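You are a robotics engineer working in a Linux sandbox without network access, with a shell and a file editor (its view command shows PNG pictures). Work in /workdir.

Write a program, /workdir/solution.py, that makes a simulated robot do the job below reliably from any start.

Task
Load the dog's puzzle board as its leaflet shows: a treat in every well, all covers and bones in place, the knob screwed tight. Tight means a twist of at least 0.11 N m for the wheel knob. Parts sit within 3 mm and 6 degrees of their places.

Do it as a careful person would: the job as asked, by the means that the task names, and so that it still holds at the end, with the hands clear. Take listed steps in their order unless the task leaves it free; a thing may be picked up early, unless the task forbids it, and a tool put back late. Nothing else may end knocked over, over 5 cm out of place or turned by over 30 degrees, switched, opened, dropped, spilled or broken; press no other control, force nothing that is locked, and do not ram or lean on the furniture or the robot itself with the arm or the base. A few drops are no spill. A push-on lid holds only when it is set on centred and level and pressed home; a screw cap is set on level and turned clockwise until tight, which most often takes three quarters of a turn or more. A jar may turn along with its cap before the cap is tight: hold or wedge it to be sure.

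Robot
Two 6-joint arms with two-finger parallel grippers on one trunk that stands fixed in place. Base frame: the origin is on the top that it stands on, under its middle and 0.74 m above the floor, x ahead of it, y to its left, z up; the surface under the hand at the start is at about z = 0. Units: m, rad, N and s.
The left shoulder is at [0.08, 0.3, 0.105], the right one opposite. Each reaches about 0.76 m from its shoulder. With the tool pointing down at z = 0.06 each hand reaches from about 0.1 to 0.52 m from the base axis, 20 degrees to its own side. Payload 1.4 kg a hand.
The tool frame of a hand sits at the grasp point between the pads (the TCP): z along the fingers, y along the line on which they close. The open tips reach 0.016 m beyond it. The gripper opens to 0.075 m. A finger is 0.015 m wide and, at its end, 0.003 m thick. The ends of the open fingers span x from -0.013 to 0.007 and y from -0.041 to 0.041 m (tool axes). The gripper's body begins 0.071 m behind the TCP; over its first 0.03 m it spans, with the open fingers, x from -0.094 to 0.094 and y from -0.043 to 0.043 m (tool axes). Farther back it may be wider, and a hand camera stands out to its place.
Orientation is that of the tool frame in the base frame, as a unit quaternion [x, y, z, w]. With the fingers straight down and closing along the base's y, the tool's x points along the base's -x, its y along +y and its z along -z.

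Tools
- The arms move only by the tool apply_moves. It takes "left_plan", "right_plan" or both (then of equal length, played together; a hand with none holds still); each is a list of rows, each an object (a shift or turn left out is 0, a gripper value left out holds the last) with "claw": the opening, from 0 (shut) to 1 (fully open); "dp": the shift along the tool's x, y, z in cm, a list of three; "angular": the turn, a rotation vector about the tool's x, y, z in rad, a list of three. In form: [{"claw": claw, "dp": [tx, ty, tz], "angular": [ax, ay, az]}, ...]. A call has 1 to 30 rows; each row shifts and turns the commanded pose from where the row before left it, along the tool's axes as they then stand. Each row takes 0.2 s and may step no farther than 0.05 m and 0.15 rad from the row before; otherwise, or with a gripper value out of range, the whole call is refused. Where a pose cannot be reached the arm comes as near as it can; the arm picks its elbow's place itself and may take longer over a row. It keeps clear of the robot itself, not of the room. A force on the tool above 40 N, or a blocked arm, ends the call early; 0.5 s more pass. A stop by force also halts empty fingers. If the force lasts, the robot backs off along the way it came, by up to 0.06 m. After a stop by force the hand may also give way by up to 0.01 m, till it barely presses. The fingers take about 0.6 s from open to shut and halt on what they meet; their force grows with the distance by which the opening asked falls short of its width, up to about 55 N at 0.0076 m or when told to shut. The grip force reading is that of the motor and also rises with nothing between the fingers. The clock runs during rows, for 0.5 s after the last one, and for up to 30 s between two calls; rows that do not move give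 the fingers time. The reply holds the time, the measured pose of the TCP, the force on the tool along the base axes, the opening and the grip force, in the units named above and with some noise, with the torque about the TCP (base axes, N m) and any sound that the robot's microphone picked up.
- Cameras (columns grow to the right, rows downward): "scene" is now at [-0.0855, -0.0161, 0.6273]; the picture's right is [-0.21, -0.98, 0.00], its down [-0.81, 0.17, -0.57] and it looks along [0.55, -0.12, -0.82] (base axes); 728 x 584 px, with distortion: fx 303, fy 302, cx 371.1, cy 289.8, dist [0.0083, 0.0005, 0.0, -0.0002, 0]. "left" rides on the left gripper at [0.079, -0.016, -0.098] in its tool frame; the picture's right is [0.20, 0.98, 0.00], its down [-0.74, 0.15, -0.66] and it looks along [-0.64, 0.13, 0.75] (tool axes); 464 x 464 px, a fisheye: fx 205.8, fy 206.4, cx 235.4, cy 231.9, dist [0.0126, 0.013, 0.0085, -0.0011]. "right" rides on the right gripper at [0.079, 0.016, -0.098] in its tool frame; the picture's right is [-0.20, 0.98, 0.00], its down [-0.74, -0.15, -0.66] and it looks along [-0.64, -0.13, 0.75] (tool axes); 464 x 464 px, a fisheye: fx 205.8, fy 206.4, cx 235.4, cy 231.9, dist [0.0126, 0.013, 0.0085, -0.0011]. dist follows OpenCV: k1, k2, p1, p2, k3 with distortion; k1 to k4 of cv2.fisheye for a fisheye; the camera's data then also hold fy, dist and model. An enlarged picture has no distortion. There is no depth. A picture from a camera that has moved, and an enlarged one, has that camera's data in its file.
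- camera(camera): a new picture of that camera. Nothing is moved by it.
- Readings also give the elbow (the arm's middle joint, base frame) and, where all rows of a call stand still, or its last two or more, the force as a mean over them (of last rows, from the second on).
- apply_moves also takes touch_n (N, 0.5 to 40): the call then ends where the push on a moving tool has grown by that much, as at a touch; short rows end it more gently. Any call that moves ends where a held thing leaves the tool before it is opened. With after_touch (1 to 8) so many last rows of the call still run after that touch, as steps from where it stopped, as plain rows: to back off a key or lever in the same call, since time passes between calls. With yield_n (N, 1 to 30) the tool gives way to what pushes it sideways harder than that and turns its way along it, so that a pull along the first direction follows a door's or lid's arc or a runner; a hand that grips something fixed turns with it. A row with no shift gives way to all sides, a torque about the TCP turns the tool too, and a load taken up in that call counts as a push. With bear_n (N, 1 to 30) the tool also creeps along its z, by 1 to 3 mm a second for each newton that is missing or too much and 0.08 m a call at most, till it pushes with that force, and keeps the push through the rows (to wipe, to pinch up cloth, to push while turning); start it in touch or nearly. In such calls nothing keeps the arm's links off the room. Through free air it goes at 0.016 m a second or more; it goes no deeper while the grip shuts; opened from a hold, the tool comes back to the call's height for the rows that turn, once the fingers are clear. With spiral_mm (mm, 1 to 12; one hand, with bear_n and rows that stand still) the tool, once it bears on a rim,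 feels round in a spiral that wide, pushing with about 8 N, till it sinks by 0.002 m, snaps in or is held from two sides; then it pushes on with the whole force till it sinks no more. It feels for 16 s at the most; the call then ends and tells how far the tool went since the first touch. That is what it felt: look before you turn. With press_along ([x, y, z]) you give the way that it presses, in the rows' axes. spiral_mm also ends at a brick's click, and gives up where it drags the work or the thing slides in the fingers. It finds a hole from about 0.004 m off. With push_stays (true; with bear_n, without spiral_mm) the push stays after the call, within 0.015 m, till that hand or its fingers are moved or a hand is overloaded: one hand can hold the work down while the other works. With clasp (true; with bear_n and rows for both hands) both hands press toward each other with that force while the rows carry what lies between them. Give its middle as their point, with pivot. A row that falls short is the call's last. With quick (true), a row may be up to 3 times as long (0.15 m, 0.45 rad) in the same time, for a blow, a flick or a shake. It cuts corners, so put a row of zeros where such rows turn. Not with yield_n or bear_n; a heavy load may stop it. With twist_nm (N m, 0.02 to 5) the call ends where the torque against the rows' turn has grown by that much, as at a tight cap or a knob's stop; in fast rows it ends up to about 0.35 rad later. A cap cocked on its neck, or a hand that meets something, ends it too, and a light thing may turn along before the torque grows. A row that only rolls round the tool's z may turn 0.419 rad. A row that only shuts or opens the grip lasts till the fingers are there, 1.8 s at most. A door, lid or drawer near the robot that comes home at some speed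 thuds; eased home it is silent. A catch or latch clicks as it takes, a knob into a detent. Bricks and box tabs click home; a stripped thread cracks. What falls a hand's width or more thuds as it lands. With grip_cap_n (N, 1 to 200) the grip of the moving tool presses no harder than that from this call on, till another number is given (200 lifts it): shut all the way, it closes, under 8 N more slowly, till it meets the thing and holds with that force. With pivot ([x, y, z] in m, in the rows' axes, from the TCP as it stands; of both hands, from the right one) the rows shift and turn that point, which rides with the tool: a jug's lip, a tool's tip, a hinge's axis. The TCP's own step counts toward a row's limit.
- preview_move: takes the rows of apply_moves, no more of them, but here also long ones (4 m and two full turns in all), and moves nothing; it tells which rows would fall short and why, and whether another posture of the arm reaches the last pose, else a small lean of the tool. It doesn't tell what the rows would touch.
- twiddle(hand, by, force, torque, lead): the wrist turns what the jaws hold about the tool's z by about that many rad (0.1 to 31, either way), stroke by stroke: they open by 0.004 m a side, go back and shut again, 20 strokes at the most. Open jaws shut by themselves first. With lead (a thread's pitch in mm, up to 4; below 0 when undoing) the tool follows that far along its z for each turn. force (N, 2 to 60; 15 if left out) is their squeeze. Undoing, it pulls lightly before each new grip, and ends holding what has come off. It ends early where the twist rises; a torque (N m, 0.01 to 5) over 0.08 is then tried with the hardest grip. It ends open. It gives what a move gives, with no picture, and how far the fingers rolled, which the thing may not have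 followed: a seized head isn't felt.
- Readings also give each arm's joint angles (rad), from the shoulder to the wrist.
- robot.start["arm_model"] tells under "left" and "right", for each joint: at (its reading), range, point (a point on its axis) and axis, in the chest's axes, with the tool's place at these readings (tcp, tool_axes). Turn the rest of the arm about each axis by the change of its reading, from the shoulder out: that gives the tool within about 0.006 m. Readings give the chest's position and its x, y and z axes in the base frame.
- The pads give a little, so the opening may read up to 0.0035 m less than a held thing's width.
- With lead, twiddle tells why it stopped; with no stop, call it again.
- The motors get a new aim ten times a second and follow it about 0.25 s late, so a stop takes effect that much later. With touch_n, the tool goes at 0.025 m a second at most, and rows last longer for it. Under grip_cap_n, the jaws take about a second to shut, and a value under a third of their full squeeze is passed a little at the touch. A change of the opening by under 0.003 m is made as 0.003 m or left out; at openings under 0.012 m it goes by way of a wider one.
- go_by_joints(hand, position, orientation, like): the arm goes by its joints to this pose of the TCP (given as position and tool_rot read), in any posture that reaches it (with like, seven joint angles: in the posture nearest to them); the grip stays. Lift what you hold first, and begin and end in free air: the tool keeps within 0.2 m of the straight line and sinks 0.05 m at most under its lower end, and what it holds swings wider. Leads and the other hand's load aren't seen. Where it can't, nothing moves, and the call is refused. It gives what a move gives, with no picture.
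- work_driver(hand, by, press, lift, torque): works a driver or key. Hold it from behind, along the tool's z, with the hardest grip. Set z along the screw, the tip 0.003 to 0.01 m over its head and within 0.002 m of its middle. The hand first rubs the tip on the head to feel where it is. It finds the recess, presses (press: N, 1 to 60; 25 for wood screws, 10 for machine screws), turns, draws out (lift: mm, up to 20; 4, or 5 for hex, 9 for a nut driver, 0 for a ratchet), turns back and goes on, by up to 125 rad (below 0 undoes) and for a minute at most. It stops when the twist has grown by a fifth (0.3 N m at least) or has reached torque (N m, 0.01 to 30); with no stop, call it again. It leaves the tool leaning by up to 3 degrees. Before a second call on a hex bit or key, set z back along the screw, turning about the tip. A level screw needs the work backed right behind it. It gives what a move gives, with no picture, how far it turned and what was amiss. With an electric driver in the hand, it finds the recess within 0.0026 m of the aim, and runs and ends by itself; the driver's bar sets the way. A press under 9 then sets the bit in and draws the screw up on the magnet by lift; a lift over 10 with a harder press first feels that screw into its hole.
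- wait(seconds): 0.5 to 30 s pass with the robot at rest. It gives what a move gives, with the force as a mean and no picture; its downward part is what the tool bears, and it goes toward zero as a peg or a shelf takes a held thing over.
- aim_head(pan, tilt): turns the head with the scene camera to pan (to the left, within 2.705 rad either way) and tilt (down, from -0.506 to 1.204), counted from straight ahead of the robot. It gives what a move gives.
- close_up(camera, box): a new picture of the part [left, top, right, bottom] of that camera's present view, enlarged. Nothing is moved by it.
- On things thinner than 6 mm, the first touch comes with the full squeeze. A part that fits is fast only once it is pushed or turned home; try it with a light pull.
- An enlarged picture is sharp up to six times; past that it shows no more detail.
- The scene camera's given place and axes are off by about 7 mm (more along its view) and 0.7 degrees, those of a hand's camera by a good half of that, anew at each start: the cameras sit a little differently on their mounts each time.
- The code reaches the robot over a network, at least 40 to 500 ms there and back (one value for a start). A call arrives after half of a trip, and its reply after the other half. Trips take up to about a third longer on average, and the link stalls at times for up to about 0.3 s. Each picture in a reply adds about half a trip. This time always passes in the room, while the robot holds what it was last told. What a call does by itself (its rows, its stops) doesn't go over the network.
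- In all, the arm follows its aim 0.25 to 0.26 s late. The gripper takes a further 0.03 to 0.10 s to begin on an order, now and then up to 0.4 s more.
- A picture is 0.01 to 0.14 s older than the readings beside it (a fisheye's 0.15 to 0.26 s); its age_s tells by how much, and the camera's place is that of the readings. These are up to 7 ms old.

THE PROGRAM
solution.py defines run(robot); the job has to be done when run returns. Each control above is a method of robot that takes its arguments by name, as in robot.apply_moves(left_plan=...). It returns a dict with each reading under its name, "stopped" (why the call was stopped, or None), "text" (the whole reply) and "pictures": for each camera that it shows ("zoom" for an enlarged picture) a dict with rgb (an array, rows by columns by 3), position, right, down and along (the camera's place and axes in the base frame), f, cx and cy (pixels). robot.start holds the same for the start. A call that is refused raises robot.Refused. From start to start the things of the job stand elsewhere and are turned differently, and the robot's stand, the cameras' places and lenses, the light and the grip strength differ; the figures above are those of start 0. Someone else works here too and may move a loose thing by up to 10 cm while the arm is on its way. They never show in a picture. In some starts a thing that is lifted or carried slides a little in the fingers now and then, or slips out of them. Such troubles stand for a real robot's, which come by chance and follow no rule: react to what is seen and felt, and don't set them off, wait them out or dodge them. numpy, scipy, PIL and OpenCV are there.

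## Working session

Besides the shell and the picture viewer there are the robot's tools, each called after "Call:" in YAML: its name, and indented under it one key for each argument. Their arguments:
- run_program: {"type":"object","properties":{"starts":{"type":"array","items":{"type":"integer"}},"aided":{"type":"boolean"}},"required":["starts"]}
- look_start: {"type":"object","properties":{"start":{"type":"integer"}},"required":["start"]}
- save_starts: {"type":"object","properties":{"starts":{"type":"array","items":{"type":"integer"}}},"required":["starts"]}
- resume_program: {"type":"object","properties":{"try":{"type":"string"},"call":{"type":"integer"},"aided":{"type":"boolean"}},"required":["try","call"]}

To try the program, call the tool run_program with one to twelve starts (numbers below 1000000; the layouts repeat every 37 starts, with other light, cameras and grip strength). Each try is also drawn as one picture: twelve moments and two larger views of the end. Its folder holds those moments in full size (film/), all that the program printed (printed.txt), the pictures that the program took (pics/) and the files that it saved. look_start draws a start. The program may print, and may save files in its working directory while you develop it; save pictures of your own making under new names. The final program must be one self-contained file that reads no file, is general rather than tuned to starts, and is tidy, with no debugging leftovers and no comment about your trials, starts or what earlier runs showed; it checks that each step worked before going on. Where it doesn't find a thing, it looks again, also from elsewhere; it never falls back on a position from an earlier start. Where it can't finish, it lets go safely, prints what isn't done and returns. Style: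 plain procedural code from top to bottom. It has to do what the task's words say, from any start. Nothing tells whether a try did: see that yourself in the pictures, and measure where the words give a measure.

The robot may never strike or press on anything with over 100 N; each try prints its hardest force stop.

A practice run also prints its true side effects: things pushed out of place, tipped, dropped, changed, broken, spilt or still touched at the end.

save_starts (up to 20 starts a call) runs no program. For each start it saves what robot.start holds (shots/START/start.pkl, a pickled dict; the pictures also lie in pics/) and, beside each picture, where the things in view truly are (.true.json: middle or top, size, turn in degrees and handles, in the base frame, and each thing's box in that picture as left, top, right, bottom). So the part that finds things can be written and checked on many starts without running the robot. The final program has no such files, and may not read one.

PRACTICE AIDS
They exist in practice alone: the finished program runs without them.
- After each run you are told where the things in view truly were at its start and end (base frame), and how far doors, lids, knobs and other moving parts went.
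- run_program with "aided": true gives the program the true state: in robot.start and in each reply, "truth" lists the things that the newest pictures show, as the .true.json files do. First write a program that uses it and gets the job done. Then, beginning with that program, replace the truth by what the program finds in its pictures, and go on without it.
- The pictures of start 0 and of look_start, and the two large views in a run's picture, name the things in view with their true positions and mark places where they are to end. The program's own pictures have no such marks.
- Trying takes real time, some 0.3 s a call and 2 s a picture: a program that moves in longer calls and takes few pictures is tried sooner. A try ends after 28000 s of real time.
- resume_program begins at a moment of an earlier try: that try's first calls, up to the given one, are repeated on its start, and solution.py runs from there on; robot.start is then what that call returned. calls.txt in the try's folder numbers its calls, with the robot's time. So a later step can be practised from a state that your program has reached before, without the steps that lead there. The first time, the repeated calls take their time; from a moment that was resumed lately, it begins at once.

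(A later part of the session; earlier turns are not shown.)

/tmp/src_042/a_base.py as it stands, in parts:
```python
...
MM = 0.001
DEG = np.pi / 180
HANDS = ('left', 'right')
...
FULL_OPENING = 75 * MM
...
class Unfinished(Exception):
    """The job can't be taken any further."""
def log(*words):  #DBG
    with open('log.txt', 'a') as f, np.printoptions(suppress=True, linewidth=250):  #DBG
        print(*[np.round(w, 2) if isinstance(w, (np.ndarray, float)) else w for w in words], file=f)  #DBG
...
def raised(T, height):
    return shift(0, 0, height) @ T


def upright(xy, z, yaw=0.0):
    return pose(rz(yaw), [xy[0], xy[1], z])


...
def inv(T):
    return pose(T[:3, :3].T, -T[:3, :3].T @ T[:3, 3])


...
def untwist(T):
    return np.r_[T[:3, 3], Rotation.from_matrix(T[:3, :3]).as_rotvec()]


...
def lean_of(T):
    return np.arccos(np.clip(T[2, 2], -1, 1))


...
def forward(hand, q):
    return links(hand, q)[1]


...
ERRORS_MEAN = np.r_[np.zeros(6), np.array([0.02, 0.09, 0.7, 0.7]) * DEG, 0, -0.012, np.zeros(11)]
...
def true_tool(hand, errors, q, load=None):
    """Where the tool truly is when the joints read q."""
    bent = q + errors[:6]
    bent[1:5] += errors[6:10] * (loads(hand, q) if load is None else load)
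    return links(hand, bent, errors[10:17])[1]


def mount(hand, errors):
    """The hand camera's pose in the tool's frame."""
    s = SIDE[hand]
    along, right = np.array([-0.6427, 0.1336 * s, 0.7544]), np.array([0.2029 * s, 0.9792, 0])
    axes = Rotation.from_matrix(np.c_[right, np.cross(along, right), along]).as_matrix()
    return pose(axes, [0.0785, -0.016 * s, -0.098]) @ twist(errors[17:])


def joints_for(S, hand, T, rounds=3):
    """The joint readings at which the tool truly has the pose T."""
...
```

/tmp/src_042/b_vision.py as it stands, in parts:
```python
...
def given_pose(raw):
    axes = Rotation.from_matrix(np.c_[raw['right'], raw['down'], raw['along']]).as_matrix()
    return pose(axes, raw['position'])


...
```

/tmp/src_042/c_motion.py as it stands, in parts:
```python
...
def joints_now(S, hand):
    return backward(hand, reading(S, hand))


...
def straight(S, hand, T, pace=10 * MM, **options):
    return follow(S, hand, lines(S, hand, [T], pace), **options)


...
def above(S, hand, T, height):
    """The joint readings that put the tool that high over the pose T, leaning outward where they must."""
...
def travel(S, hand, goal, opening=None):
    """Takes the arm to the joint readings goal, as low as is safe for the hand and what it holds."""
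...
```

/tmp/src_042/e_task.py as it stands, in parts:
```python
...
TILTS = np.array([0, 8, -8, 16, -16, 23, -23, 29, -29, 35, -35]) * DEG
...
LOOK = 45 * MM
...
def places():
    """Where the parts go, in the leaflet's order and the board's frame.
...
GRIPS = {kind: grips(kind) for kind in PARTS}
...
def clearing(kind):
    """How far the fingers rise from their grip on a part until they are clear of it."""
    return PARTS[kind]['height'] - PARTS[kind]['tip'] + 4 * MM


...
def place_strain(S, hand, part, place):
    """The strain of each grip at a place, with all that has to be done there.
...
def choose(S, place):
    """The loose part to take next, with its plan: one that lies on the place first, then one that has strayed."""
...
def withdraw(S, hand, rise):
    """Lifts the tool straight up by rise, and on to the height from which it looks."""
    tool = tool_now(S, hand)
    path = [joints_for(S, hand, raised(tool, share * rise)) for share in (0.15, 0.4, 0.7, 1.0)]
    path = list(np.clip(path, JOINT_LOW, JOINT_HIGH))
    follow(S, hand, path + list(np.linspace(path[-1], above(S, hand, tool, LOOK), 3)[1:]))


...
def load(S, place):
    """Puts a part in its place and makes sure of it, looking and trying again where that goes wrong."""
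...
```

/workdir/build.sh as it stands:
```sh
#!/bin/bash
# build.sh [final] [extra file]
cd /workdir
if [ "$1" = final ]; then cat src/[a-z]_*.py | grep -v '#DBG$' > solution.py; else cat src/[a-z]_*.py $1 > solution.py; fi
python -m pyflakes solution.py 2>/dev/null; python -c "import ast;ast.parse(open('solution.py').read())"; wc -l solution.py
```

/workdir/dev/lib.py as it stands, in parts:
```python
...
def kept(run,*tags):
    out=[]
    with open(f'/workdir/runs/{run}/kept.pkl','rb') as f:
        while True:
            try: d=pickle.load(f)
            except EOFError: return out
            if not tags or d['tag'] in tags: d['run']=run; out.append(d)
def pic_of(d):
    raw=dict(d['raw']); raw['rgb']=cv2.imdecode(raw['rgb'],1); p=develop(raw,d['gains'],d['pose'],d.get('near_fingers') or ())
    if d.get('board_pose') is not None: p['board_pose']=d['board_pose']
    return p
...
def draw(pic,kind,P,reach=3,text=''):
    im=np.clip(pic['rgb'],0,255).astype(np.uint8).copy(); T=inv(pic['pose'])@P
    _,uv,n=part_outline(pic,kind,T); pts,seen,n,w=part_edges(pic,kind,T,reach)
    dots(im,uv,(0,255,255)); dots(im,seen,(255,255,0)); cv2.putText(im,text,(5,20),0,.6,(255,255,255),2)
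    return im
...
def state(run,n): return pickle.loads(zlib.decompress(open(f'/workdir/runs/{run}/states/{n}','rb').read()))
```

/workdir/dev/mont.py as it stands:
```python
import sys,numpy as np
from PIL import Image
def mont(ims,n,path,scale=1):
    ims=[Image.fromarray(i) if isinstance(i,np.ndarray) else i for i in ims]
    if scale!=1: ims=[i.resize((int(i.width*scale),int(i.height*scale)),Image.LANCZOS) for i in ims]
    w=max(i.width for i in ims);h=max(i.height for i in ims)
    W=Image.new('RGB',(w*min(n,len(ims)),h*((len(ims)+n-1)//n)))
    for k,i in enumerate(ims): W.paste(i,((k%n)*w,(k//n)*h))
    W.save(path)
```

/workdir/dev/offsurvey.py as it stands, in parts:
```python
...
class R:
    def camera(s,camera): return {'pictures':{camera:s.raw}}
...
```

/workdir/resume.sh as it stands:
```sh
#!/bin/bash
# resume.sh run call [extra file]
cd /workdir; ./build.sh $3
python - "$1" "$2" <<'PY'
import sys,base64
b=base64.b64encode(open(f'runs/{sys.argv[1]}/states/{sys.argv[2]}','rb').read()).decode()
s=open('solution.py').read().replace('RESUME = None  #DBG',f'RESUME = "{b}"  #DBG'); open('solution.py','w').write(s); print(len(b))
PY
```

View /workdir/runs/043_start751053/film.png

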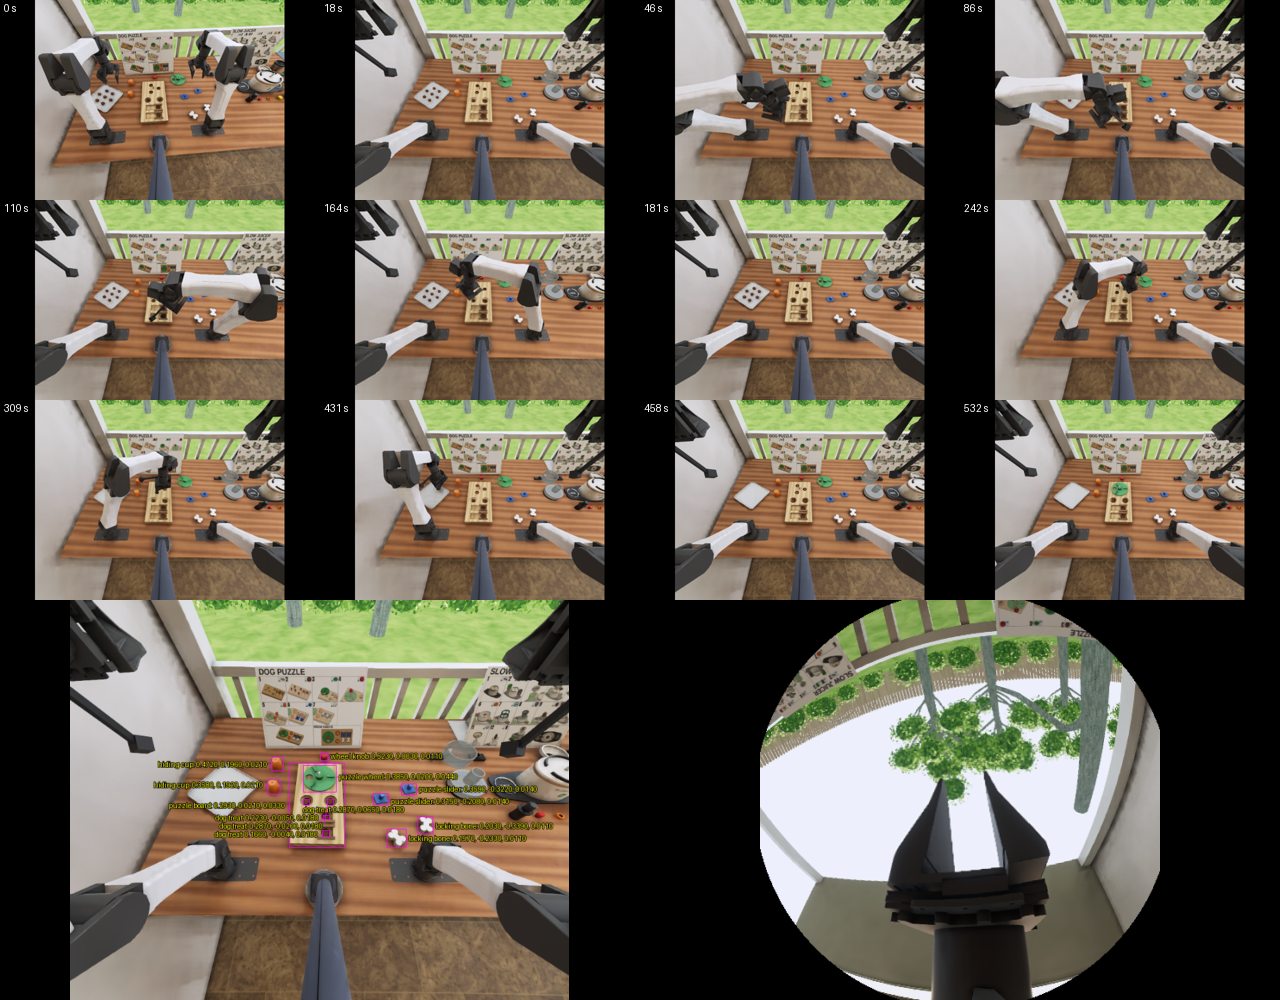

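```bash
cd /workdir && cat > /tmp/k2.py <<'EOF'
import sys; sys.path.insert(0,'/workdir/dev')
from lib import *
S=state('043_start751053',341); S['places']=places()
knob=[p for p in S['parts'] if p['kind']=='knob'][0]
for hand,tilt,turn in (('left',35,280),('left',-23,90),('left',-29,90),('left',-35,90),('right',35,70),('right',29,60)):
    i=int(np.argmin(abs(TILTS/DEG-tilt))); T=knob['pose']@GRIPS['knob'][i,turn//10]
    q=joints_for(S,hand,T); q2=joints_for(S,hand,raised(T,LOOK)); qa=above(S,hand,T,LOOK)
    Ta=true_tool(hand,S['errors'][hand],qa)
    print(hand,tilt,turn,'grip',q,'look',q2,'above',qa,'lean',np.linalg.norm(untwist(inv(T)@Ta)[3:])/DEG,'cam',(Ta@mount(hand,S['errors'][hand]))[:3,3]/MM)
    print('   place',place_strain(S,hand,knob,S['places'][8])[i].min())
for d in kept('043_start751053','spot','near')[-3:]:
    print(d['tag'],d['kind'],d['T'][:3,3]/MM,d['fit'],'cam',d['pose'][:3,3]/MM, d['tool'][:3,3]/MM, lean_of(d['tool'])/DEG)
EOF
python /tmp/k2.py; grep -n "def fit_standing" -A32 src/b_vision.py; grep -n "def fit_part" -A40 src/b_vision.py
```

```text
left 35 280 grip [-0.44  0.98  0.83  0.98  0.54  0.9 ] look [-0.43  1.02  0.58  1.19  0.54  0.9 ] above [-0.43  1.02  0.58  1.19  0.54  0.9 ] lean 6.12872275882408e-06 cam [501.65 124.02 100.04]
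   place 1.328464508434498e-75
left -23 90 grip [-0.35  1.06  0.76  1.21  0.43 -1.91] look [-0.35  1.1   0.51  1.43  0.43 -1.91] above [-0.35  0.99  0.74  1.26  0.44 -1.91] lean 2.999997402265155 cam [547.22 -19.12 184.11]
   place inf
left -29 90 grip [-0.32  1.01  0.9   1.09  0.53 -1.9 ] look [-0.32  1.01  0.73  1.26  0.53 -1.9 ] above [-0.32  1.01  0.73  1.26  0.53 -1.9 ] lean 3.5333860146259385e-06 cam [552.46  -8.79 185.42]
   place inf
left -35 90 grip [-0.3   0.99  1.    0.98  0.64 -1.89] look [-0.3   0.96  0.88  1.14  0.64 -1.89] above [-0.3   0.96  0.88  1.14  0.64 -1.89] lean 3.564491308281545e-06 cam [552.46   4.88 186.58]
   place inf
right 35 70 grip [ 0.5   0.9   1.    0.77 -0.39 -0.6 ] look [ 0.5   0.91  0.82  0.95 -0.39 -0.6 ] above [ 0.5   0.91  0.82  0.95 -0.39 -0.6 ] lean 2.6417439248671577e-06 cam [ 479.03 -111.65   99.29]
   place 0.0
right 29 60 grip [ 0.54  0.97  0.85  0.89 -0.24 -0.44] look [ 0.54  1.01  0.6   1.1  -0.24 -0.44] above [ 0.54  1.01  0.6   1.1  -0.24 -0.44] lean 9.657338885260829e-06 cam [462.23 -95.13 112.24]
   place 0.0
near wheel [ 500.48 -191.02    0.86] 1.0 cam [ 489.33 -123.26  153.82] [ 500.81 -190.44   45.6 ] 172.23741475106115
spot knob [531.8    4.02  -6.56] 0.8057142857142857 cam [506.32 126.9  102.94] [541.72  16.34  67.01] 145.3857557601758
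near knob [532.08   4.35  -5.82] 0.0 cam [494.78 124.53  67.18] [529.13  13.32  32.21] 144.9800643040276
509:def fit_standing(pic, kind, xy, z):
510-    """The pose of a part that stands level near xy on a surface at height z, and how well it fits.
511-
512-    Only a bevel tells the top of a bone or knob from its underside, so a fallen one is tried both ways round."""
513-    shape = PARTS[kind]
514-    spread = np.array([0.03, 0.03, 1.5 * MM, 0.3 * DEG, 0.3 * DEG, 15 * DEG if shape['period'] else 1e-3])
515-    guesses = [upright(xy, z, yaw) for yaw in np.arange(0, shape['period'] or 0.1, 12 * DEG)]
516-    T, _ = fit_part(pic, kind, guesses, spread, slack=max(8 * MM, 0.5 * shape['height']))
517-    turns = [0, np.pi] if kind in ('bone on its side', 'bone on its end', 'knob on its side') else [0]
518-    ways = [upright(on_level(pic, T[:3, 3], z), z, yaw_of(T) + turn) for turn in turns]
519-    return max((fit_part(pic, kind, [way], spread, slack=2 * MM) for way in ways), key=lambda found: found[1])
520-
521-
522-def fit_askew(pic, kind, guesses, T, fit):
523-    """Tries guessed poses, leaning every way, against a pose T and its fit. Gives the clearly better pair."""
524-    shape = PARTS[kind]
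525-    leans = [np.eye(4)] + [twist([0, 0, 9 * DEG * shape['radius'], *axis]) for axis in ring(9 * DEG, count=6)]
526-    spread = np.array([0.02, 0.02, 5 * MM, 8 * DEG, 8 * DEG, 15 * DEG if shape['period'] else 1e-3])
527-    best = (T, fit)
528-    for lean in leans if fit < FULL_FIT else []:
529-        other = fit_part(pic, kind, [guess @ lean for guess in guesses], spread, slack=8 * MM)
530-        if other[1] > max(best[1], fit + 0.15, CLOSE_FIT):
531-            best = other
532-    return best
533-
534-
535-def nearest_stance(sort, T):
536-    """The kind, and the pose in that kind's frame, that leans least when a part has the pose T."""
537-    ways = [(kind, turned(T, turn) @ inv(PARTS[kind].get('lie', np.eye(4)))) for kind in PARTS if sort_of(kind) == sort
538-            for turn in np.arange(0, 359 * DEG, PARTS[sort]['period'] or 5 * DEG)]
539-    return min(ways, key=lambda way: lean_of(way[1]))
540-
541-
474:def fit_part(pic, kind, guesses, spread, pivot=np.eye(4), slack=6 * MM):
475-    """A part's pose in the base frame and the share of its outline that fits.
476-
477-    Of the guessed poses, each shifted in the picture by up to slack, the best is refined."""
478-    guesses = [inv(pic['pose']) @ guess for guess in guesses]
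479-    per_m = pic['f'] / np.linalg.norm(guesses[0][:3, 3])
480-    step = max(1.0, min(slack, PARTS[kind]['radius']) / 8 * per_m)
481-    steps = np.arange(-slack * per_m, slack * per_m + 1e-6, step)
482-    shifts = box(steps, steps, [0])[:, :2]
483-    own = cv2.GaussianBlur(colour(pic, kind), (0, 0), 0.6 * step)
484-    free = cv2.erode(np.float32(~pic['finger']), np.ones((5, 5)))
485-    best, T, prior = -np.inf, guesses[0], guesses[0]
486-    for guess in guesses:
487-        points, uv, normals = part_outline(pic, kind, guess)
488-        if len(points) < 8:
489-            continue
490-        inner, outer = (uv[None, ::2] + shifts[:, None] + side * 1.5 * step * normals[::2] for side in (-1, 1))
491-        scores = ((sample(own, inner) - sample(own, outer)) * sample(free, outer) * in_view(pic, outer)).mean(1)
492-        if scores.max() > best:
493-            du, dv = shifts[scores.argmax()] / pic['f']
494-            best, prior = scores.max(), guess
495-            T = pose(guess[:3, :3], apply(twist([0, 0, 0, -dv, du, 0]), guess[:3, 3]))
496-
497-    def edges(pic, T, reach):
498-        return part_edges(pic, kind, T, reach)
499-
500-    reaches = [max(2.0, k * step) for k in (3, 2, 1.3)] + [1.6 + 1.5 * PARTS[kind]['rough'] * per_m] * 2
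501-    T, fitting, wanted = align([pic], edges, T, prior, spread, pivot, reaches)
502-    if kind == 'wheel':
503-        turn = hole_turn(pic, T)
504-        T, fitting, wanted = align([pic], edges, T @ turn, prior @ turn, spread, inv(turn) @ pivot, reaches[2:])
505-    whole = len(part_outline(pic, kind, T)[0])
506-    return pic['pose'] @ T, fitting / max(wanted, 0.4 * whole, 20)
507-
508-
509-def fit_standing(pic, kind, xy, z):
510-    """The pose of a part that stands level near xy on a surface at height z, and how well it fits.
511-
512-    Only a bevel tells the top of a bone or knob from its underside, so a fallen one is tried both ways round."""
513-    shape = PARTS[kind]
514-    spread = np.array([0.03, 0.03, 1.5 * MM, 0.3 * DEG, 0.3 * DEG, 15 * DEG if shape['period'] else 1e-3])
```

```bash
cd /workdir && cat > /tmp/k3.py <<'EOF'
import re,glob,numpy as np,collections
np.set_printoptions(linewidth=200,suppress=True,precision=1)
Z=collections.defaultdict(list); N=collections.defaultdict(list)
for f in sorted(glob.glob('/workdir/runs/04[23]_start*/log.txt')):
    last=None
    for l in open(f):
        m=re.match(r'\s+spot (\w+) (left|right|scene) \[(.*?)\] (\S+) fit (\S+) vs \[(.*)\]',l)
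        if m and float(m[5])>0.5:
            v=[float(x) for x in m[6].split(',')]
            if np.hypot(v[0],v[1])<25: Z[m[1],m[2]!='scene'].append(v[2]); 
            if m[2]!='scene': last=(m[1],v)
        m=re.match(r'\s+near look (\S+) \[(.*?)\] vs \[(.*)\]',l)
        if m and last and float(m[1])>0.5:
            v=[float(x) for x in m[3].split(',')]; d=[float(x) for x in m[2].split()]
            N[last[0]].append((v[2],*d,last[1][2]))
for k,v in sorted(Z.items()): print(k,len(v),np.percentile(v,[0,2,10,50,90,98,100]))
for k,v in N.items():
    v=np.array(v); print('near',k,len(v),'z',np.percentile(v[:,0],[0,2,10,50,90,98,100]),'shift xy',np.percentile(np.hypot(v[:,1],v[:,2]),[50,90,100]),'dz',np.percentile(v[:,3],[0,10,50,90,100]))
EOF
python /tmp/k3.py
```

```text
('bone', False) 180 [-10.6  -8.7  -1.2   0.2   1.4   5.4  10.2]
('bone', True) 48 [-0.6  0.1  0.9  1.4  2.3  2.9  3.4]
('cup', False) 175 [-10.4  -7.3  -2.9  -1.5   2.9   5.5  11.2]
('cup', True) 48 [0.1 0.1 0.5 0.9 1.6 2.1 3. ]
('knob', False) 84 [-6.9 -6.3 -1.9 -0.7  0.9  2.5  5.3]
('knob', True) 29 [-6.6 -3.   0.4  1.3  1.8  2.   2.2]
('slider', False) 170 [-8.2 -6.  -0.1  2.6  4.4  7.  10.9]
('slider', True) 49 [0.1 0.3 0.8 2.  2.9 3.2 3.3]
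('treat', False) 394 [-5.7 -5.2 -3.4 -0.5  1.2  4.4  6.2]
('treat', True) 190 [-1.6 -1.  -0.5  0.2  1.   1.5  2.7]
('wheel', False) 80 [-10.3  -8.8  -0.4   1.2   2.5   6.2  12.3]
('wheel', True) 34 [0.3 0.4 0.5 1.1 1.7 2.  2.1]
near treat 177 z [-0.9 -0.5  0.1  0.8  1.7  2.1  2.7] shift xy [0.4 0.9 1.4] dz [-0.3  0.2  0.6  0.9  1.3]
near wheel 34 z [0.  0.1 0.3 1.1 2.1 2.2 2.2] shift xy [0.4 1.1 1.6] dz [-0.7 -0.3  0.   0.4  0.5]
near knob 28 z [-0.3 -0.2  0.3  1.1  1.8  2.2  2.3] shift xy [0.6 1.3 1.6] dz [-0.6 -0.4 -0.1  0.3  0.3]
near cup 47 z [-0.1  0.3  0.6  1.2  1.9  2.4  3. ] shift xy [0.4 0.9 1.5] dz [-0.6 -0.1  0.2  0.7  1. ]
near slider 50 z [-0.8  0.2  1.   1.9  2.8  3.2  3.4] shift xy [0.4 0.8 1.7] dz [-1.5 -0.5 -0.1  0.4  1.4]
near bone 48 z [-0.9 -0.8  0.9  1.4  2.4  3.3  4.1] shift xy [0.5 0.8 1.6] dz [-2.7 -0.3  0.1  0.4  0.7]
```

```bash
cd /workdir && cat > /tmp/k4.py <<'EOF'
import sys; sys.path.insert(0,'/workdir/dev')
from lib import *
ds=kept('043_start751053','spot','near')[-2:]
ims=[]
for d in ds:
    p=pic_of(d); ims.append(draw(p,'knob',d['T'],text=d['tag']))
    ims.append(draw(p,'knob',upright((0.537,0.0075),0.0),text='expected'))
    print(d['raw']['age_s'] if 'age_s' in d['raw'] else d['raw'].keys(), p['f'], p['rgb'].shape, d['time'])
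cv2.imwrite('/workdir/pics/k4.png',np.hstack([cv2.resize(i,(464,464)) for i in ims])[...,::-1])
EOF
python /tmp/k4.py; sed -n 338,356p runs/043_start751053/calls.txt | cut -c1-300; cat runs/043_start751053/printed.txt | tail -30 | cut -c1-400
```

```text
0.228 827.4 (464, 464, 3) 519.2
0.23 1207.3 (464, 464, 3) 521.9
338 501.2 s apply_moves
339 503.5 s apply_moves
340 503.7 s close_up
341 504.0 s camera
342 512.0 s apply_moves
343 513.9 s apply_moves
344 519.2 s apply_moves
345 519.4 s camera
346 519.7 s close_up
347 521.9 s apply_moves
348 522.0 s close_up
349 524.5 s apply_moves
350 532.1 s apply_moves
Not done: knob, cup 1, cup 2, slider 1, slider 2, bone 1, bone 2 (the knob is out of reach).
```

View /workdir/pics/k4.png

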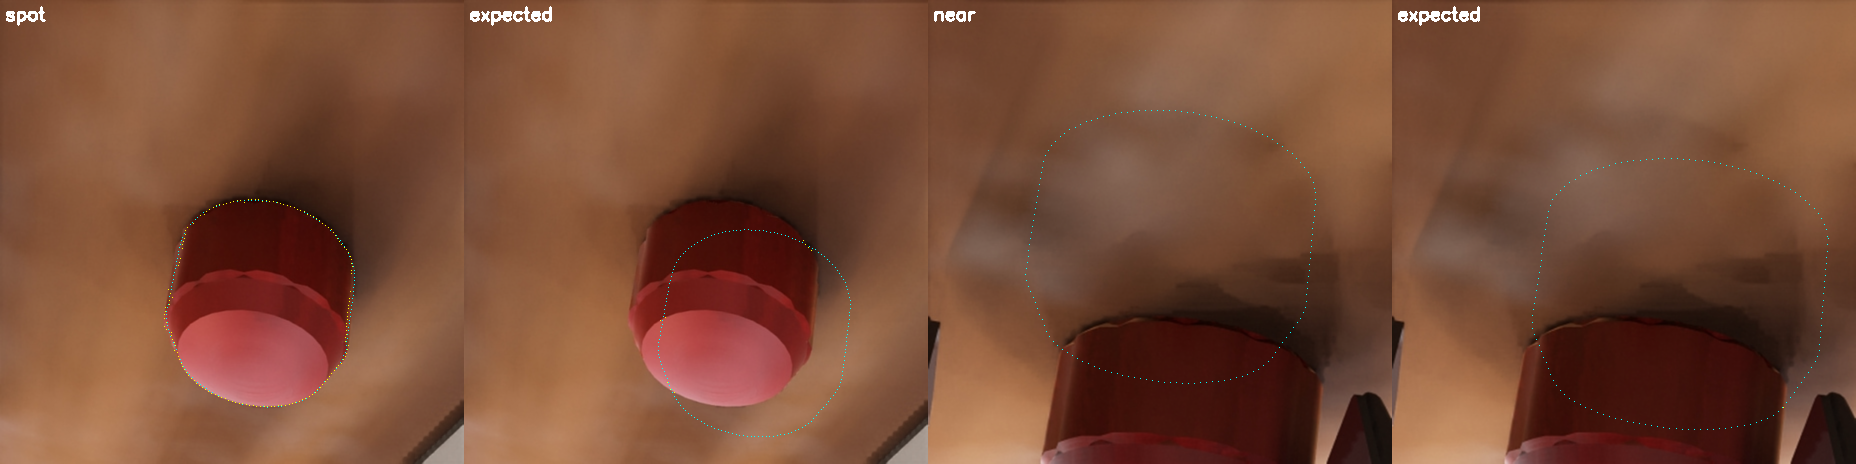

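```bash
cd /workdir && cat > dev/x_751.py <<'EOF'


_order = order
def order(S, control, **arguments):
    r = _order(S, control, **arguments)
    n = S['now']
    log('      >>', control, n['time_s'], 'q', np.array(n['left_joint angles']), 'back', joints_now(S, 'left'), 'F', n['left_contact_force'], 'M', n['left_moment'], 'tcp', np.array(n['left_position']) / MM, [(t['centre']) for t in n.get('truth', []) if 'knob' in t['name']])
    if 515 < n['time_s'] < 530:
        S['robot'].camera(camera='scene'); S['robot'].camera(camera='left')
    return r
EOF
./resume.sh 043_start751053 341 dev/x_751.py; grep -n "try\b" runs/043_start751053/calls.txt | head -2
```

```text
2326 solution.py
87480
```

Call:
resume_program:
  try: "043_start751053"
  call: 341
  aided: true

```text
start 751053: the program ran to its end; ended at 1307 s after 464 calls; force stops 0; side effects: none; picture: runs/044_start751053/film.png
truly, at the start (base frame, m): puzzle board middle [0.293, 0.021, 0.033], turned 179.0 degrees; dog treat middle [0.324, 0.333, 0.01], turned -122.0 degrees; dog treat middle [0.379, 0.331, 0.01], turned -99.0 degrees; dog treat middle [0.408, 0.378, 0.01], turned -76.0 degrees; dog treat middle [0.382, 0.426, 0.01], turned -53.0 degrees; dog treat middle [0.327, 0.428, 0.01], turned -30.0 degrees; dog treat middle [0.298, 0.381, 0.01], turned -7.0 degrees; dog treat middle [0.353, 0.38, 0.01], turned 16.0 degrees; puzzle wheel middle [0.492, -0.188, 0.011], turned -177.0 degrees; hiding cup middle [0.358, 0.192, 0.021], turned 143.0 degrees; hiding cup middle [0.472, 0.196, 0.021], turned -107.0 degrees; puzzle slider middle [0.315, -0.208, 0.014], turned -169.0 degrees; locking bone middle [0.157, -0.233, 0.011], turned -49.0 degrees; puzzle slider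 middle [0.359, -0.322, 0.014], turned 12.0 degrees; locking bone middle [0.203, -0.339, 0.011], turned -102.0 degrees; wheel knob middle [0.528, 0.007, 0.011], turned 26.0 degrees
truly, at the end (base frame, m): puzzle board middle [0.293, 0.021, 0.033], turned 179.0 degrees; puzzle wheel middle [0.385, 0.02, 0.044], turned 179.0 degrees; hiding cup middle [0.287, 0.063, 0.047], turned 142.0 degrees; hiding cup middle [0.285, -0.021, 0.047], turned -136.0 degrees; puzzle slider middle [0.226, -0.005, 0.04], turned 180.0 degrees; locking bone middle [0.168, 0.049, 0.037], turned -1.0 degrees; puzzle slider middle [0.167, -0.005, 0.04], turned -1.0 degrees; locking bone middle [0.226, 0.048, 0.037], turned 179.0 degrees; wheel knob middle [0.385, 0.019, 0.066], turned 61.0 degrees
```

```bash
cd /workdir && head -50 runs/044_start751053/log.txt | cut -c1-260; ls runs/044_start751053/pics | head -30
```

```text
knob time 503.5 call 341
  plan knob left 7.58 tilt 35.0 turn -80.0 from [537.63   5.35  -0.56] via False
      >> apply_moves 511.9 q [-0.04 -0.61  0.    1.31  1.    1.53  0.  ] back [ 0.04 -0.61  1.31  1.    0.04 -0.  ] F [0.0, 0.1, -0.4] M [-0.01, 0.01, 0.01] tcp [271.7 301.4 473.5] [[0.528, 0.007, 0.011]]
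      >> apply_moves 513.8 q [-0.04 -0.61  0.    1.31  1.    1.53  0.  ] back [ 0.04 -0.61  1.31  1.    0.04 -0.  ] F [-0.6, -0.1, -1.2] M [0.04, -0.02, 0.02] tcp [271.7 301.4 473.5] [[0.528, 0.007, 0.011]]
    travel left risk 26.37 height 0.08 in 0.0
      >> apply_moves 519.2 q [ 0.42  1.09  0.    0.43  1.27  1.03 -0.9 ] back [-0.42  1.1   0.43  1.27  0.54  0.9 ] F [8.5, -4.3, -0.2] M [0.03, 0.1, 0.05] tcp [539.3  23.3  67.6] [[0.528, 0.007, 0.011]]
      miss [7.49 3.78 1.19] [ 0.66  4.33 -8.72  4.51 -0.07  0.04]
    spot knob left [537.63   3.35] 0.0 fit 0.93 vs [9.9, -3.8, -0.1, 0.0]
    spot knob on its side left [537.63   3.35] 0.0 fit 0.32 vs [7.3, 5.2, 0.4, 139.8]
    spot knob on its head left [537.63   3.35] 0.0 fit 0.53 vs [9.0, -1.7, -2.8, 0.0]
        [ spot 185 ]
      >> apply_moves 522.5 q [ 0.44  0.98  0.    0.74  1.06  1.03 -0.9 ] back [-0.44  0.98  0.75  1.06  0.54  0.9 ] F [-9.6, 3.4, -2.9] M [-0.01, -0.07, 0.02] tcp [529.2  16.8  42.7] [[0.528, 0.006, 0.011]]
    near look 0.91 [-4.59  0.36 -2.3 ] vs [5.3, -2.4, -2.4, 0.0]
      >> apply_moves 525.2 q [ 0.44  0.97  0.    0.85  0.96  1.03 -0.9 ] back [-0.44  0.97  0.85  0.97  0.54  0.9 ] F [0.8, 1.0, 0.5] M [0.0, 0.01, -0.04] tcp [529.4  14.9  23.7] [[0.528, 0.006, 0.011]]
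      settle [ 1.65 -2.11  4.05] [-0.1  -0.3   0.49]
      >> apply_moves 527.0 q [ 0.44  0.97  0.    0.88  0.95  1.03 -0.89] back [-0.44  0.97  0.87  0.95  0.54  0.89] F [1.1, -0.1, 1.4] M [0.0, 0.0, -0.01] tcp [527.3  16.4  17.2] [[0.528, 0.006, 0.011]]
      settle [-0.38 -0.5  -2.47] [ 0.06  0.15 -0.15]
      >> apply_moves 528.9 q [ 0.44  0.96  0.    0.88  0.95  1.03 -0.89] back [-0.44  0.97  0.88  0.95  0.54  0.89] F [1.4, -1.3, 0.1] M [0.0, -0.04, -0.04] tcp [527.1  17.   17.4] [[0.528, 0.006, 0.011]]
      settle [-0.57  0.11 -2.26] [ 0.06  0.15 -0.15]
      >> apply_moves 531.5 q [ 0.44  0.96  0.    0.88  0.96  1.03 -0.89] back [-0.44  0.96  0.88  0.95  0.54  0.89] F [-2.6, 1.1, -1.1] M [-0.01, -0.05, 0.04] tcp [526.3  17.8  20.1] [[0.525, 0.004, 0.013]]
    gripped 29.4 16.6
      >> apply_moves 533.8 q [ 0.44  0.98  0.    0.67  1.15  1.03 -0.89] back [-0.44  0.98  0.67  1.15  0.54  0.89] F [1.8, -1.1, -0.3] M [0.0, -0.02, -0.01] tcp [525.3  18.9  62.6] [[0.523, 0.005, 0.055]]
    travel left risk 0.0 height 0.06 in 0.0
      >> apply_moves 536.0 q [ 0.64  0.23  0.    1.72  0.64  1.38 -0.24] back [-0.64  0.23  1.72  0.64  0.19  0.24] F [0.6, 0.6, 0.3] M [-0.02, -0.03, 0.0] tcp [384.7  32.  102.6] [[0.388, 0.018, 0.099]]
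      miss [ 0.21 -0.97 -0.99] [-0.09 -0.14  0.55 -0.84 -0.06 -0.25]
      board 160 168 [-2.09  0.67 -0.16 -0.03  0.12 -0.23]
      held search 0.15 0.66
      held 0.66 [-2.89  0.86  7.13  3.72  1.76 -0.11]
     miss [ 2.76  1.82 21.41  2.04 -3.54  0.28]
      >> apply_moves 539.3 q [ 0.61  0.24  0.    1.79  0.55  1.31 -0.23] back [-0.61  0.24  1.79  0.55  0.26  0.23] F [0.5, -0.6, 0.6] M [0.07, -0.02, 0.0] tcp [383.4  31.1  84.7] [[0.386, 0.016, 0.081]]
      settle [-0.04  1.66  3.32] [-0.18  0.2   0.38]
      >> apply_moves 540.6 q [ 0.61  0.24  0.    1.8   0.53  1.3  -0.22] back [-0.61  0.24  1.8   0.53  0.27  0.22] F [0.1, -0.5, -0.4] M [0.06, -0.01, 0.02] tcp [384.7  29.   81.9] [[0.387, 0.014, 0.078]]
      settle [ 1.23 -0.42  0.53] [ 0.13 -0.3  -0.14]
      >> apply_moves 541.9 q [ 0.61  0.24  0.    1.8   0.52  1.3  -0.22] back [-0.62  0.24  1.8   0.53  0.27  0.22] F [1.3, -0.6, 1.8] M [0.05, 0.02, 0.01] tcp [384.1  28.3  81.5] [[0.387, 0.014, 0.078]]
      settle [ 0.61 -1.12  0.12] [ 0.18 -0.31  0.01]
      >> apply_moves 543.2 q [ 0.61  0.24  0.    1.8   0.53  1.3  -0.22] back [-0.61  0.24  1.8   0.53  0.27  0.22] F [-0.3, -0.4, -0.7] M [-0.01, 0.01, 0.05] tcp [384.   28.9  81.5] [[0.387, 0.014, 0.078]]
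      settle [ 0.54 -0.52  0.12] [ 0.07 -0.16 -0.13]
      board 161 165 [ 1.17  0.44 -0.21  0.03  0.08  0.18]
      held search 0.63 0.75
      held 0.75 [ 4.95 -1.39 -1.6  -4.28 -3.38  0.1 ]
     miss [-1.71 -6.65 -1.58 -4.32  3.76 -0.02]
      >> apply_moves 546.4 q [ 0.65  0.25  0.    1.76  0.61  1.4  -0.24] back [-0.65  0.25  1.76  0.61  0.17  0.25] F [-1.3, 0.6, -0.9] M [-0.01, 0.0, 0.01] tcp [379.8  36.1  82. ] [[0.384, 0.023, 0.078]]
      settle [-1.95  1.84 -1.72] [0.02 0.29 0.05]
      >> apply_moves 547.7 q [ 0.65  0.26  0.    1.74  0.62  1.4  -0.24] back [-0.65  0.26  1.74  0.62  0.17  0.24] F [-1.8, 0.9, 0.0] M [-0.06, 0.03, 0.0] tcp [381.7  34.4  83.2] [[0.385, 0.021, 0.079]]
      settle [-0.1   0.08 -0.55] [0.03 0.29 0.05]
      board 174 175 [-0.74 -0.55  0.2   0.02  0.02 -0.17]
      held 0.72 [ 0.25  0.   -0.15  0.2  -0.25 -0.  ]
     miss [ 0.79  0.45 -1.15  0.1  -0.13  0.12]
      >> apply_moves 549.7 q [ 0.65  0.26  0.    1.74  0.62  1.4  -0.24] back [-0.65  0.26  1.75  0.62  0.17  0.24] F [-1.0, 0.5, -1.0] M [0.01, 0.03, -0.02] tcp [380.6  33.8  82.9] [[0.384, 0.02, 0.079]]
      settle [-0.65  0.12 -1.47] [-0.04  0.13 -0.06]
382_right.json
382_right.png
387_scene.json
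387_scene.png
388_left.json
388_left.png
389_left.json
389_left.png
390_zoom.json
390_zoom.png
392_scene.json
392_scene.png
393_left.json
393_left.png
394_zoom.json
394_zoom.png
396_scene.json
396_scene.png
397_left.json
397_left.png
399_scene.json
399_scene.png
400_left.json
400_left.png
402_scene.json
402_scene.png
403_left.json
403_left.png
407_left.json
407_left.png
```

```bash
cd /workdir && grep -n "def given_pose" -A8 src/b_vision.py; grep -n "def develop" -A28 src/b_vision.py; cat > /tmp/k5.py <<'EOF'
import sys; sys.path.insert(0,'/workdir/dev')
from lib import *
import os
rows=[]
for run in sorted(glob.glob('/workdir/runs/043_start*'))+sorted(glob.glob('/workdir/runs/042_start*'))[:4]:
    run=os.path.basename(run)
    ns=sorted(int(x) for x in os.listdir(f'/workdir/runs/{run}/states')); S=state(run,ns[0])
    rel={h:[] for h in HANDS}; ds=[]
    for d in kept(run,'handboard','near'):
        if d['hand'] is None or d['tag']=='handboard' and 'model' not in d['raw']: continue
        h=d['hand']; q=joints_for(S,h,d['tool'],6); R=forward(h,q)
        g=given_pose(d['raw']); 
        ds.append((d,h,q,inv(R)@g))
    for h in HANDS:
        v=[untwist(inv(mount(h,ERRORS_MEAN))@x[3]) for x in ds if x[1]==h and x[0]['tag']=='handboard']
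        if not v: continue
        m=np.median(v,0)
        for x in ds:
            if x[1]==h:
                e=untwist(inv(mount(h,ERRORS_MEAN))@x[3])-m
                rows.append((run,x[0]['tag'],x[0]['time'],np.linalg.norm(e[:3])/MM,np.linalg.norm(e[3:])/DEG if x[0]['tag']=='handboard' else 0,x[2][2]))
a=np.array([r[3:] for r in rows]); print(len(a),np.percentile(a[:,0],[50,90,99,100]),np.percentile(a[:,1],[50,90,99,100]))
for r in sorted(rows,key=lambda r:-r[3])[:25]: print(r[:3],np.round(r[3:],2))
EOF
python /tmp/k5.py
```

```text
22:def given_pose(raw):
23-    axes = Rotation.from_matrix(np.c_[raw['right'], raw['down'], raw['along']]).as_matrix()
24-    return pose(axes, raw['position'])
25-
26-
27-def project(pic, points):
28-    """The pixels of points that are given in the camera's frame."""
29-    x, y, z = points[..., 0], points[..., 1], points[..., 2]
30-    if pic.get('model') == 'fisheye':
3:def develop(raw, gains, camera_pose, fingers=()):
4-    """A picture with its colour cast taken out, its hue and saturation, its camera's pose, and where fingers show."""
5-    pic = {key: raw[key] for key in ('f', 'fy', 'cx', 'cy', 'dist', 'model') if key in raw}
6-    if 'dist' in raw:
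7-        pic['cx'], pic['cy'] = raw['cx'] - 0.5, raw['cy'] - 0.45
8-    rgb = raw['rgb'].astype(np.float32) * np.float32(gains)
9-    soft = cv2.GaussianBlur(rgb, (0, 0), 1.0) + 1
10-    red, green, blue = np.moveaxis(soft, 2, 0)
11-    value = soft.max(2)
12-    pic.update(rgb=cv2.GaussianBlur(rgb, (0, 0), 0.6), soft=soft, value=value, pose=camera_pose,
13-               hue=(green - blue) / np.maximum(red - blue, 2), sat=1 - soft.min(2) / value,
14-               warm=(red > green) & (red > blue))
15-    pic['finger'] = (((pic['sat'] < 0.33) & (value < 85)) | (value < 22)) & (shadow(pic, fingers) > 0)
16-    pic['near_fingers'] = fingers  #DBG
17-    pic['raw'] = raw  #DBG
18-    pic['gains'] = gains  #DBG
19-    return pic
20-
21-
22-def given_pose(raw):
23-    axes = Rotation.from_matrix(np.c_[raw['right'], raw['down'], raw['along']]).as_matrix()
24-    return pose(axes, raw['position'])
25-
26-
27-def project(pic, points):
28-    """The pixels of points that are given in the camera's frame."""
29-    x, y, z = points[..., 0], points[..., 1], points[..., 2]
30-    if pic.get('model') == 'fisheye':
31-        r = np.hypot(x, y) + 1e-12
1475 [0.55 1.05 1.48 1.92] [0.08 0.14 0.21 0.3 ]
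('042_start33', 'handboard', 390.7) [1.92 0.11 0.62]
('043_start862612', 'handboard', 910.3) [1.83 0.11 1.92]
('043_start862612', 'handboard', 917.6) [1.63 0.17 1.94]
('043_start862612', 'near', 886.5) [1.63 0.   0.81]
('043_start862612', 'handboard', 903.1) [1.59 0.06 1.92]
('043_start862612', 'handboard', 907.3) [1.59 0.09 1.92]
('043_start683846', 'handboard', 797.6) [1.58 0.08 1.95]
('043_start862612', 'handboard', 913.4) [1.55 0.12 1.92]
('043_start528810', 'handboard', 314.6) [1.55 0.22 1.18]
('043_start28711', 'handboard', 841.7) [1.53 0.08 1.14]
('042_start113', 'handboard', 404.0) [1.53 0.05 1.94]
('043_start528810', 'handboard', 324.7) [1.51 0.16 1.01]
('043_start683846', 'handboard', 926.9) [1.51 0.02 1.96]
('042_start113', 'handboard', 1008.5) [1.5  0.06 1.59]
('043_start683846', 'handboard', 900.2) [1.48 0.08 1.52]
('043_start683846', 'handboard', 946.6) [1.48 0.04 1.96]
('043_start528810', 'handboard', 268.9) [1.46 0.2  1.08]
('043_start683846', 'handboard', 920.9) [1.46 0.09 1.92]
('043_start528810', 'handboard', 394.1) [1.45 0.14 1.02]
('043_start683846', 'handboard', 944.6) [1.45 0.1  1.96]
('043_start744227', 'near', 356.7) [1.44 0.   2.03]
('042_start113', 'handboard', 415.3) [1.44 0.08 1.84]
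('042_start33', 'handboard', 347.4) [1.44 0.08 0.85]
('043_start683846', 'handboard', 892.4) [1.44 0.11 1.5 ]
('043_start683846', 'handboard', 614.2) [1.43 0.07 1.94]
```

```bash
cd /workdir && cat > /tmp/k6.py <<'EOF'
import sys,json; sys.path.insert(0,'/workdir/dev')
from lib import *
def knob(path):
    im=cv2.imread(path+'.png')[...,::-1].astype(float); j=json.load(open(path+'.json'))
    red=(im[...,0]>2.2*im[...,1])&(im[...,0]>1.9*im[...,2])&(im[...,0]>50)&(im[...,1]<1.35*im[...,2]+6)
    lab,n=ndimage.label(red); k=np.bincount(lab.ravel())[1:].argmax()+1; v,u=np.nonzero(lab==k)
    g=given_pose(j); print(path.split('/')[-1],'uv',round(u.mean(),1),round(v.mean(),1),len(u),'pos',g[:3,3]/MM,'along',g[:3,2]*100,j.get('age_s'))
for n in (388,389,393,397,400): knob(f'/workdir/runs/044_start751053/pics/{n}_left')
print(sorted(glob.glob('/workdir/runs/043_start751053/pics/34*.png')))
knob('/workdir/runs/043_start751053/pics/345_left')
EOF
python /tmp/k6.py; sed -n 378,400p runs/044_start751053/calls.txt
```

```text
388_left uv 231.1 150.8 1023 pos [506.8 139.9 101.5] along [ 25.75 -93.79 -23.25] 0.248
389_left uv 231.2 151.9 948 pos [506.8 139.9 101.5] along [ 25.75 -93.79 -23.25] 0.226
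393_left uv 239.3 175.1 865 pos [500.9 134.2  77.1] along [ 24.46 -94.26 -22.72] 0.253
397_left uv 240.8 207.6 435 pos [499.3 133.   55.5] along [ 24.28 -94.34 -22.61] 0.257
400_left uv 238.5 221.3 174 pos [496.9 134.   50.3] along [ 24.87 -93.94 -23.59] 0.232
['/workdir/runs/043_start751053/pics/340_zoom.png', '/workdir/runs/043_start751053/pics/341_zoom.png', '/workdir/runs/043_start751053/pics/342_zoom.png', '/workdir/runs/043_start751053/pics/343_zoom.png', '/workdir/runs/043_start751053/pics/344_zoom.png', '/workdir/runs/043_start751053/pics/345_zoom.png', '/workdir/runs/043_start751053/pics/346_zoom.png', '/workdir/runs/043_start751053/pics/347_zoom.png', '/workdir/runs/043_start751053/pics/348_zoom.png']
378 551.0 s apply_moves
379 552.2 s apply_moves
380 553.5 s apply_moves
381 553.7 s camera
382 554.0 s close_up
383 556.6 s apply_moves
384 557.9 s apply_moves
385 559.2 s apply_moves
386 560.5 s apply_moves
387 560.6 s camera
388 561.0 s close_up
389 564.3 s apply_moves
390 565.6 s apply_moves
391 565.8 s camera
392 566.1 s close_up
393 571.6 s apply_moves
394 572.9 s apply_moves
395 574.4 s apply_moves
396 581.1 s apply_moves
397 583.2 s apply_moves
398 583.4 s camera
399 584.8 s apply_moves
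400 586.9 s apply_moves[ WARN:0@0.465] global loadsave.cpp:275 findDecoder imread_('/workdir/runs/043_start751053/pics/345_left.png'): can't open/read file: check file path/integrity
Traceback (most recent call last):
  File "/tmp/k6.py", line 10, in <module>
    knob('/workdir/runs/043_start751053/pics/345_left')
    ~~~~^^^^^^^^^^^^^^^^^^^^^^^^^^^^^^^^^^^^^^^^^^^^^^^
  File "/tmp/k6.py", line 4, in knob
    im=cv2.imread(path+'.png')[...,::-1].astype(float); j=json.load(open(path+'.json'))
       ~~~~~~~~~~~~~~~~~~~~~~~^^^^^^^^^^
TypeError: 'NoneType' object is not subscriptable
```

```bash
cd /workdir && cat dev/span_view.py; ls runs/043_start751053/pics | grep png | tail -8; cat > /tmp/k6b.py <<'EOF'
exec(open('/tmp/k6.py').read().split('for n in')[0])
for f in sorted(glob.glob('/workdir/runs/043_start751053/pics/*.json'))[-5:]:
    j=json.load(open(f)); print(f, {k:v for k,v in j.items() if k in('time_s','age_s','position','along','call')})
for f in sorted(glob.glob('/workdir/runs/043_start751053/pics/*left.png'))[-1:]: knob(f[:-4])
for f in sorted(glob.glob('/workdir/runs/044_start751053/pics/*.json'))[1:9]:
    j=json.load(open(f)); print(f, {k:v for k,v in j.items() if k in('time_s','age_s','position','along','call')})
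EOF
python /tmp/k6b.py; sed -n 341,360p runs/044_start751053/calls.txt
```

```text
import sys,glob,os,cv2,numpy as np
run,a,b=sys.argv[1],float(sys.argv[2]),float(sys.argv[3]); r=f'/workdir/runs/{run}'
calls=[float(l.split()[1]) for l in open(r+'/calls.txt') if l.split()[3] in ('camera','close_up')]
files=sorted((f for f in glob.glob(r+'/pics/*.png') if not os.path.basename(f).startswith('000')),key=lambda f:int(os.path.basename(f).split('_')[0]))
tiles=[]
for f,t in zip(files,calls):
    if a<=t<=b:
        im=cv2.resize(cv2.imread(f),(270,270),interpolation=cv2.INTER_AREA); cv2.putText(im,f'{t:.0f}s',(5,20),0,0.6,(255,255,255),2); tiles.append(im)
while len(tiles)%7: tiles.append(tiles[0]*0)
cv2.imwrite('/workdir/pics/span.png',np.vstack([np.hstack(tiles[i:i+7]) for i in range(0,len(tiles),7)]))
370_zoom.png
373_right.png
374_zoom.png
377_zoom.png
378_right.png
383_left.png
384_zoom.png
386_zoom.png
/workdir/runs/043_start751053/pics/377_zoom.json {'position': [0.3826, 0.0851, 0.2103], 'along': [0.0392, -0.5455, -0.8373], 'age_s': 0.23}
/workdir/runs/043_start751053/pics/378_right.json {'position': [0.3826, 0.0851, 0.2103], 'along': [0.0392, -0.5455, -0.8373], 'age_s': 0.215}
/workdir/runs/043_start751053/pics/383_left.json {'position': [0.5076, 0.1395, 0.1041], 'along': [0.2571, -0.9385, -0.2306], 'age_s': 0.229}
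/workdir/runs/043_start751053/pics/384_zoom.json {'position': [0.5073, 0.1391, 0.1038], 'along': [0.2561, -0.9385, -0.2315], 'age_s': 0.228}
/workdir/runs/043_start751053/pics/386_zoom.json {'position': [0.495, 0.137, 0.0667], 'along': [0.2456, -0.9419, -0.2293], 'age_s': 0.23}
383_left uv 225.1 134.4 1156 pos [507.6 139.5 104.1] along [ 25.71 -93.85 -23.06] 0.229
/workdir/runs/044_start751053/pics/387_scene.json {'position': [-0.086, -0.0001, 0.6248], 'along': [0.5388, -0.0006, -0.8424], 'age_s': 0.026}
/workdir/runs/044_start751053/pics/388_left.json {'position': [0.5068, 0.1399, 0.1015], 'along': [0.2575, -0.9379, -0.2325], 'age_s': 0.248}
/workdir/runs/044_start751053/pics/389_left.json {'position': [0.5068, 0.1399, 0.1015], 'along': [0.2575, -0.9379, -0.2325], 'age_s': 0.226}
/workdir/runs/044_start751053/pics/390_zoom.json {'position': [0.5068, 0.1399, 0.1015], 'along': [0.2575, -0.9379, -0.2326], 'age_s': 0.255}
/workdir/runs/044_start751053/pics/392_scene.json {'position': [-0.086, -0.0001, 0.6248], 'along': [0.5388, -0.0006, -0.8424], 'age_s': 0.031}
/workdir/runs/044_start751053/pics/393_left.json {'position': [0.5009, 0.1342, 0.0771], 'along': [0.2446, -0.9426, -0.2272], 'age_s': 0.253}
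/workdir/runs/044_start751053/pics/394_zoom.json {'position': [0.5009, 0.1342, 0.0771], 'along': [0.2446, -0.9426, -0.2272], 'age_s': 0.251}
/workdir/runs/044_start751053/pics/396_scene.json {'position': [-0.086, -0.0001, 0.6248], 'along': [0.5388, -0.0006, -0.8424], 'age_s': 0.049}
341 504.0 s camera
342 511.9 s apply_moves
343 513.8 s apply_moves
344 519.2 s apply_moves
345 519.4 s camera
346 519.7 s camera
347 520.0 s camera
348 520.3 s close_up
349 522.5 s apply_moves
350 522.7 s camera
351 523.0 s camera
352 523.3 s close_up
353 525.2 s apply_moves
354 525.3 s camera
355 525.6 s camera
356 527.0 s apply_moves
357 527.2 s camera
358 527.5 s camera
359 528.9 s apply_moves
360 529.1 s camera
```

```bash
cd /workdir && cat > dev/x_751.py <<'EOF'


def burst(S):
    for k in range(6):
        r = S['robot'].camera(camera='left'); raw = r['pictures']['left']; im = raw['rgb'].astype(float)
        red = (im[...,0]>2.2*im[...,1])&(im[...,0]>1.9*im[...,2])&(im[...,0]>50)&(im[...,1]<1.35*im[...,2]+6)
        lab, n = ndimage.label(red); j = np.bincount(lab.ravel())[1:].argmax()+1; v, u = np.nonzero(lab == j)
        log('   burst', r.get('time_s'), raw.get('age_s'), u.mean(), v.mean(), v.min(), len(u), np.array(raw['position']) / MM, np.array(r.get('left_joint angles', [0])) * 100, r.get('left_contact_force'), [(t['centre']) for t in r.get('truth', []) if 'knob' in t['name']])

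def attempt(S, place):
    part, hand, grip, spot = choose(S, place)
    T = part['pose'] @ grip
    travel(S, hand, above(S, hand, T, LOOK), FULL_OPENING)
    log(S['now']['text'][:600])
    burst(S)
    straight(S, hand, raised(T, clearing('knob') + 4 * MM), opening=45 * MM)
    log(S['now']['text'][:600])
    burst(S)
    withdraw(S, hand, clearing('knob'))
    burst(S)
    raise Unfinished('test')
EOF
./resume.sh 043_start751053 341 dev/x_751.py
```

```text
2337 solution.py
87480
```

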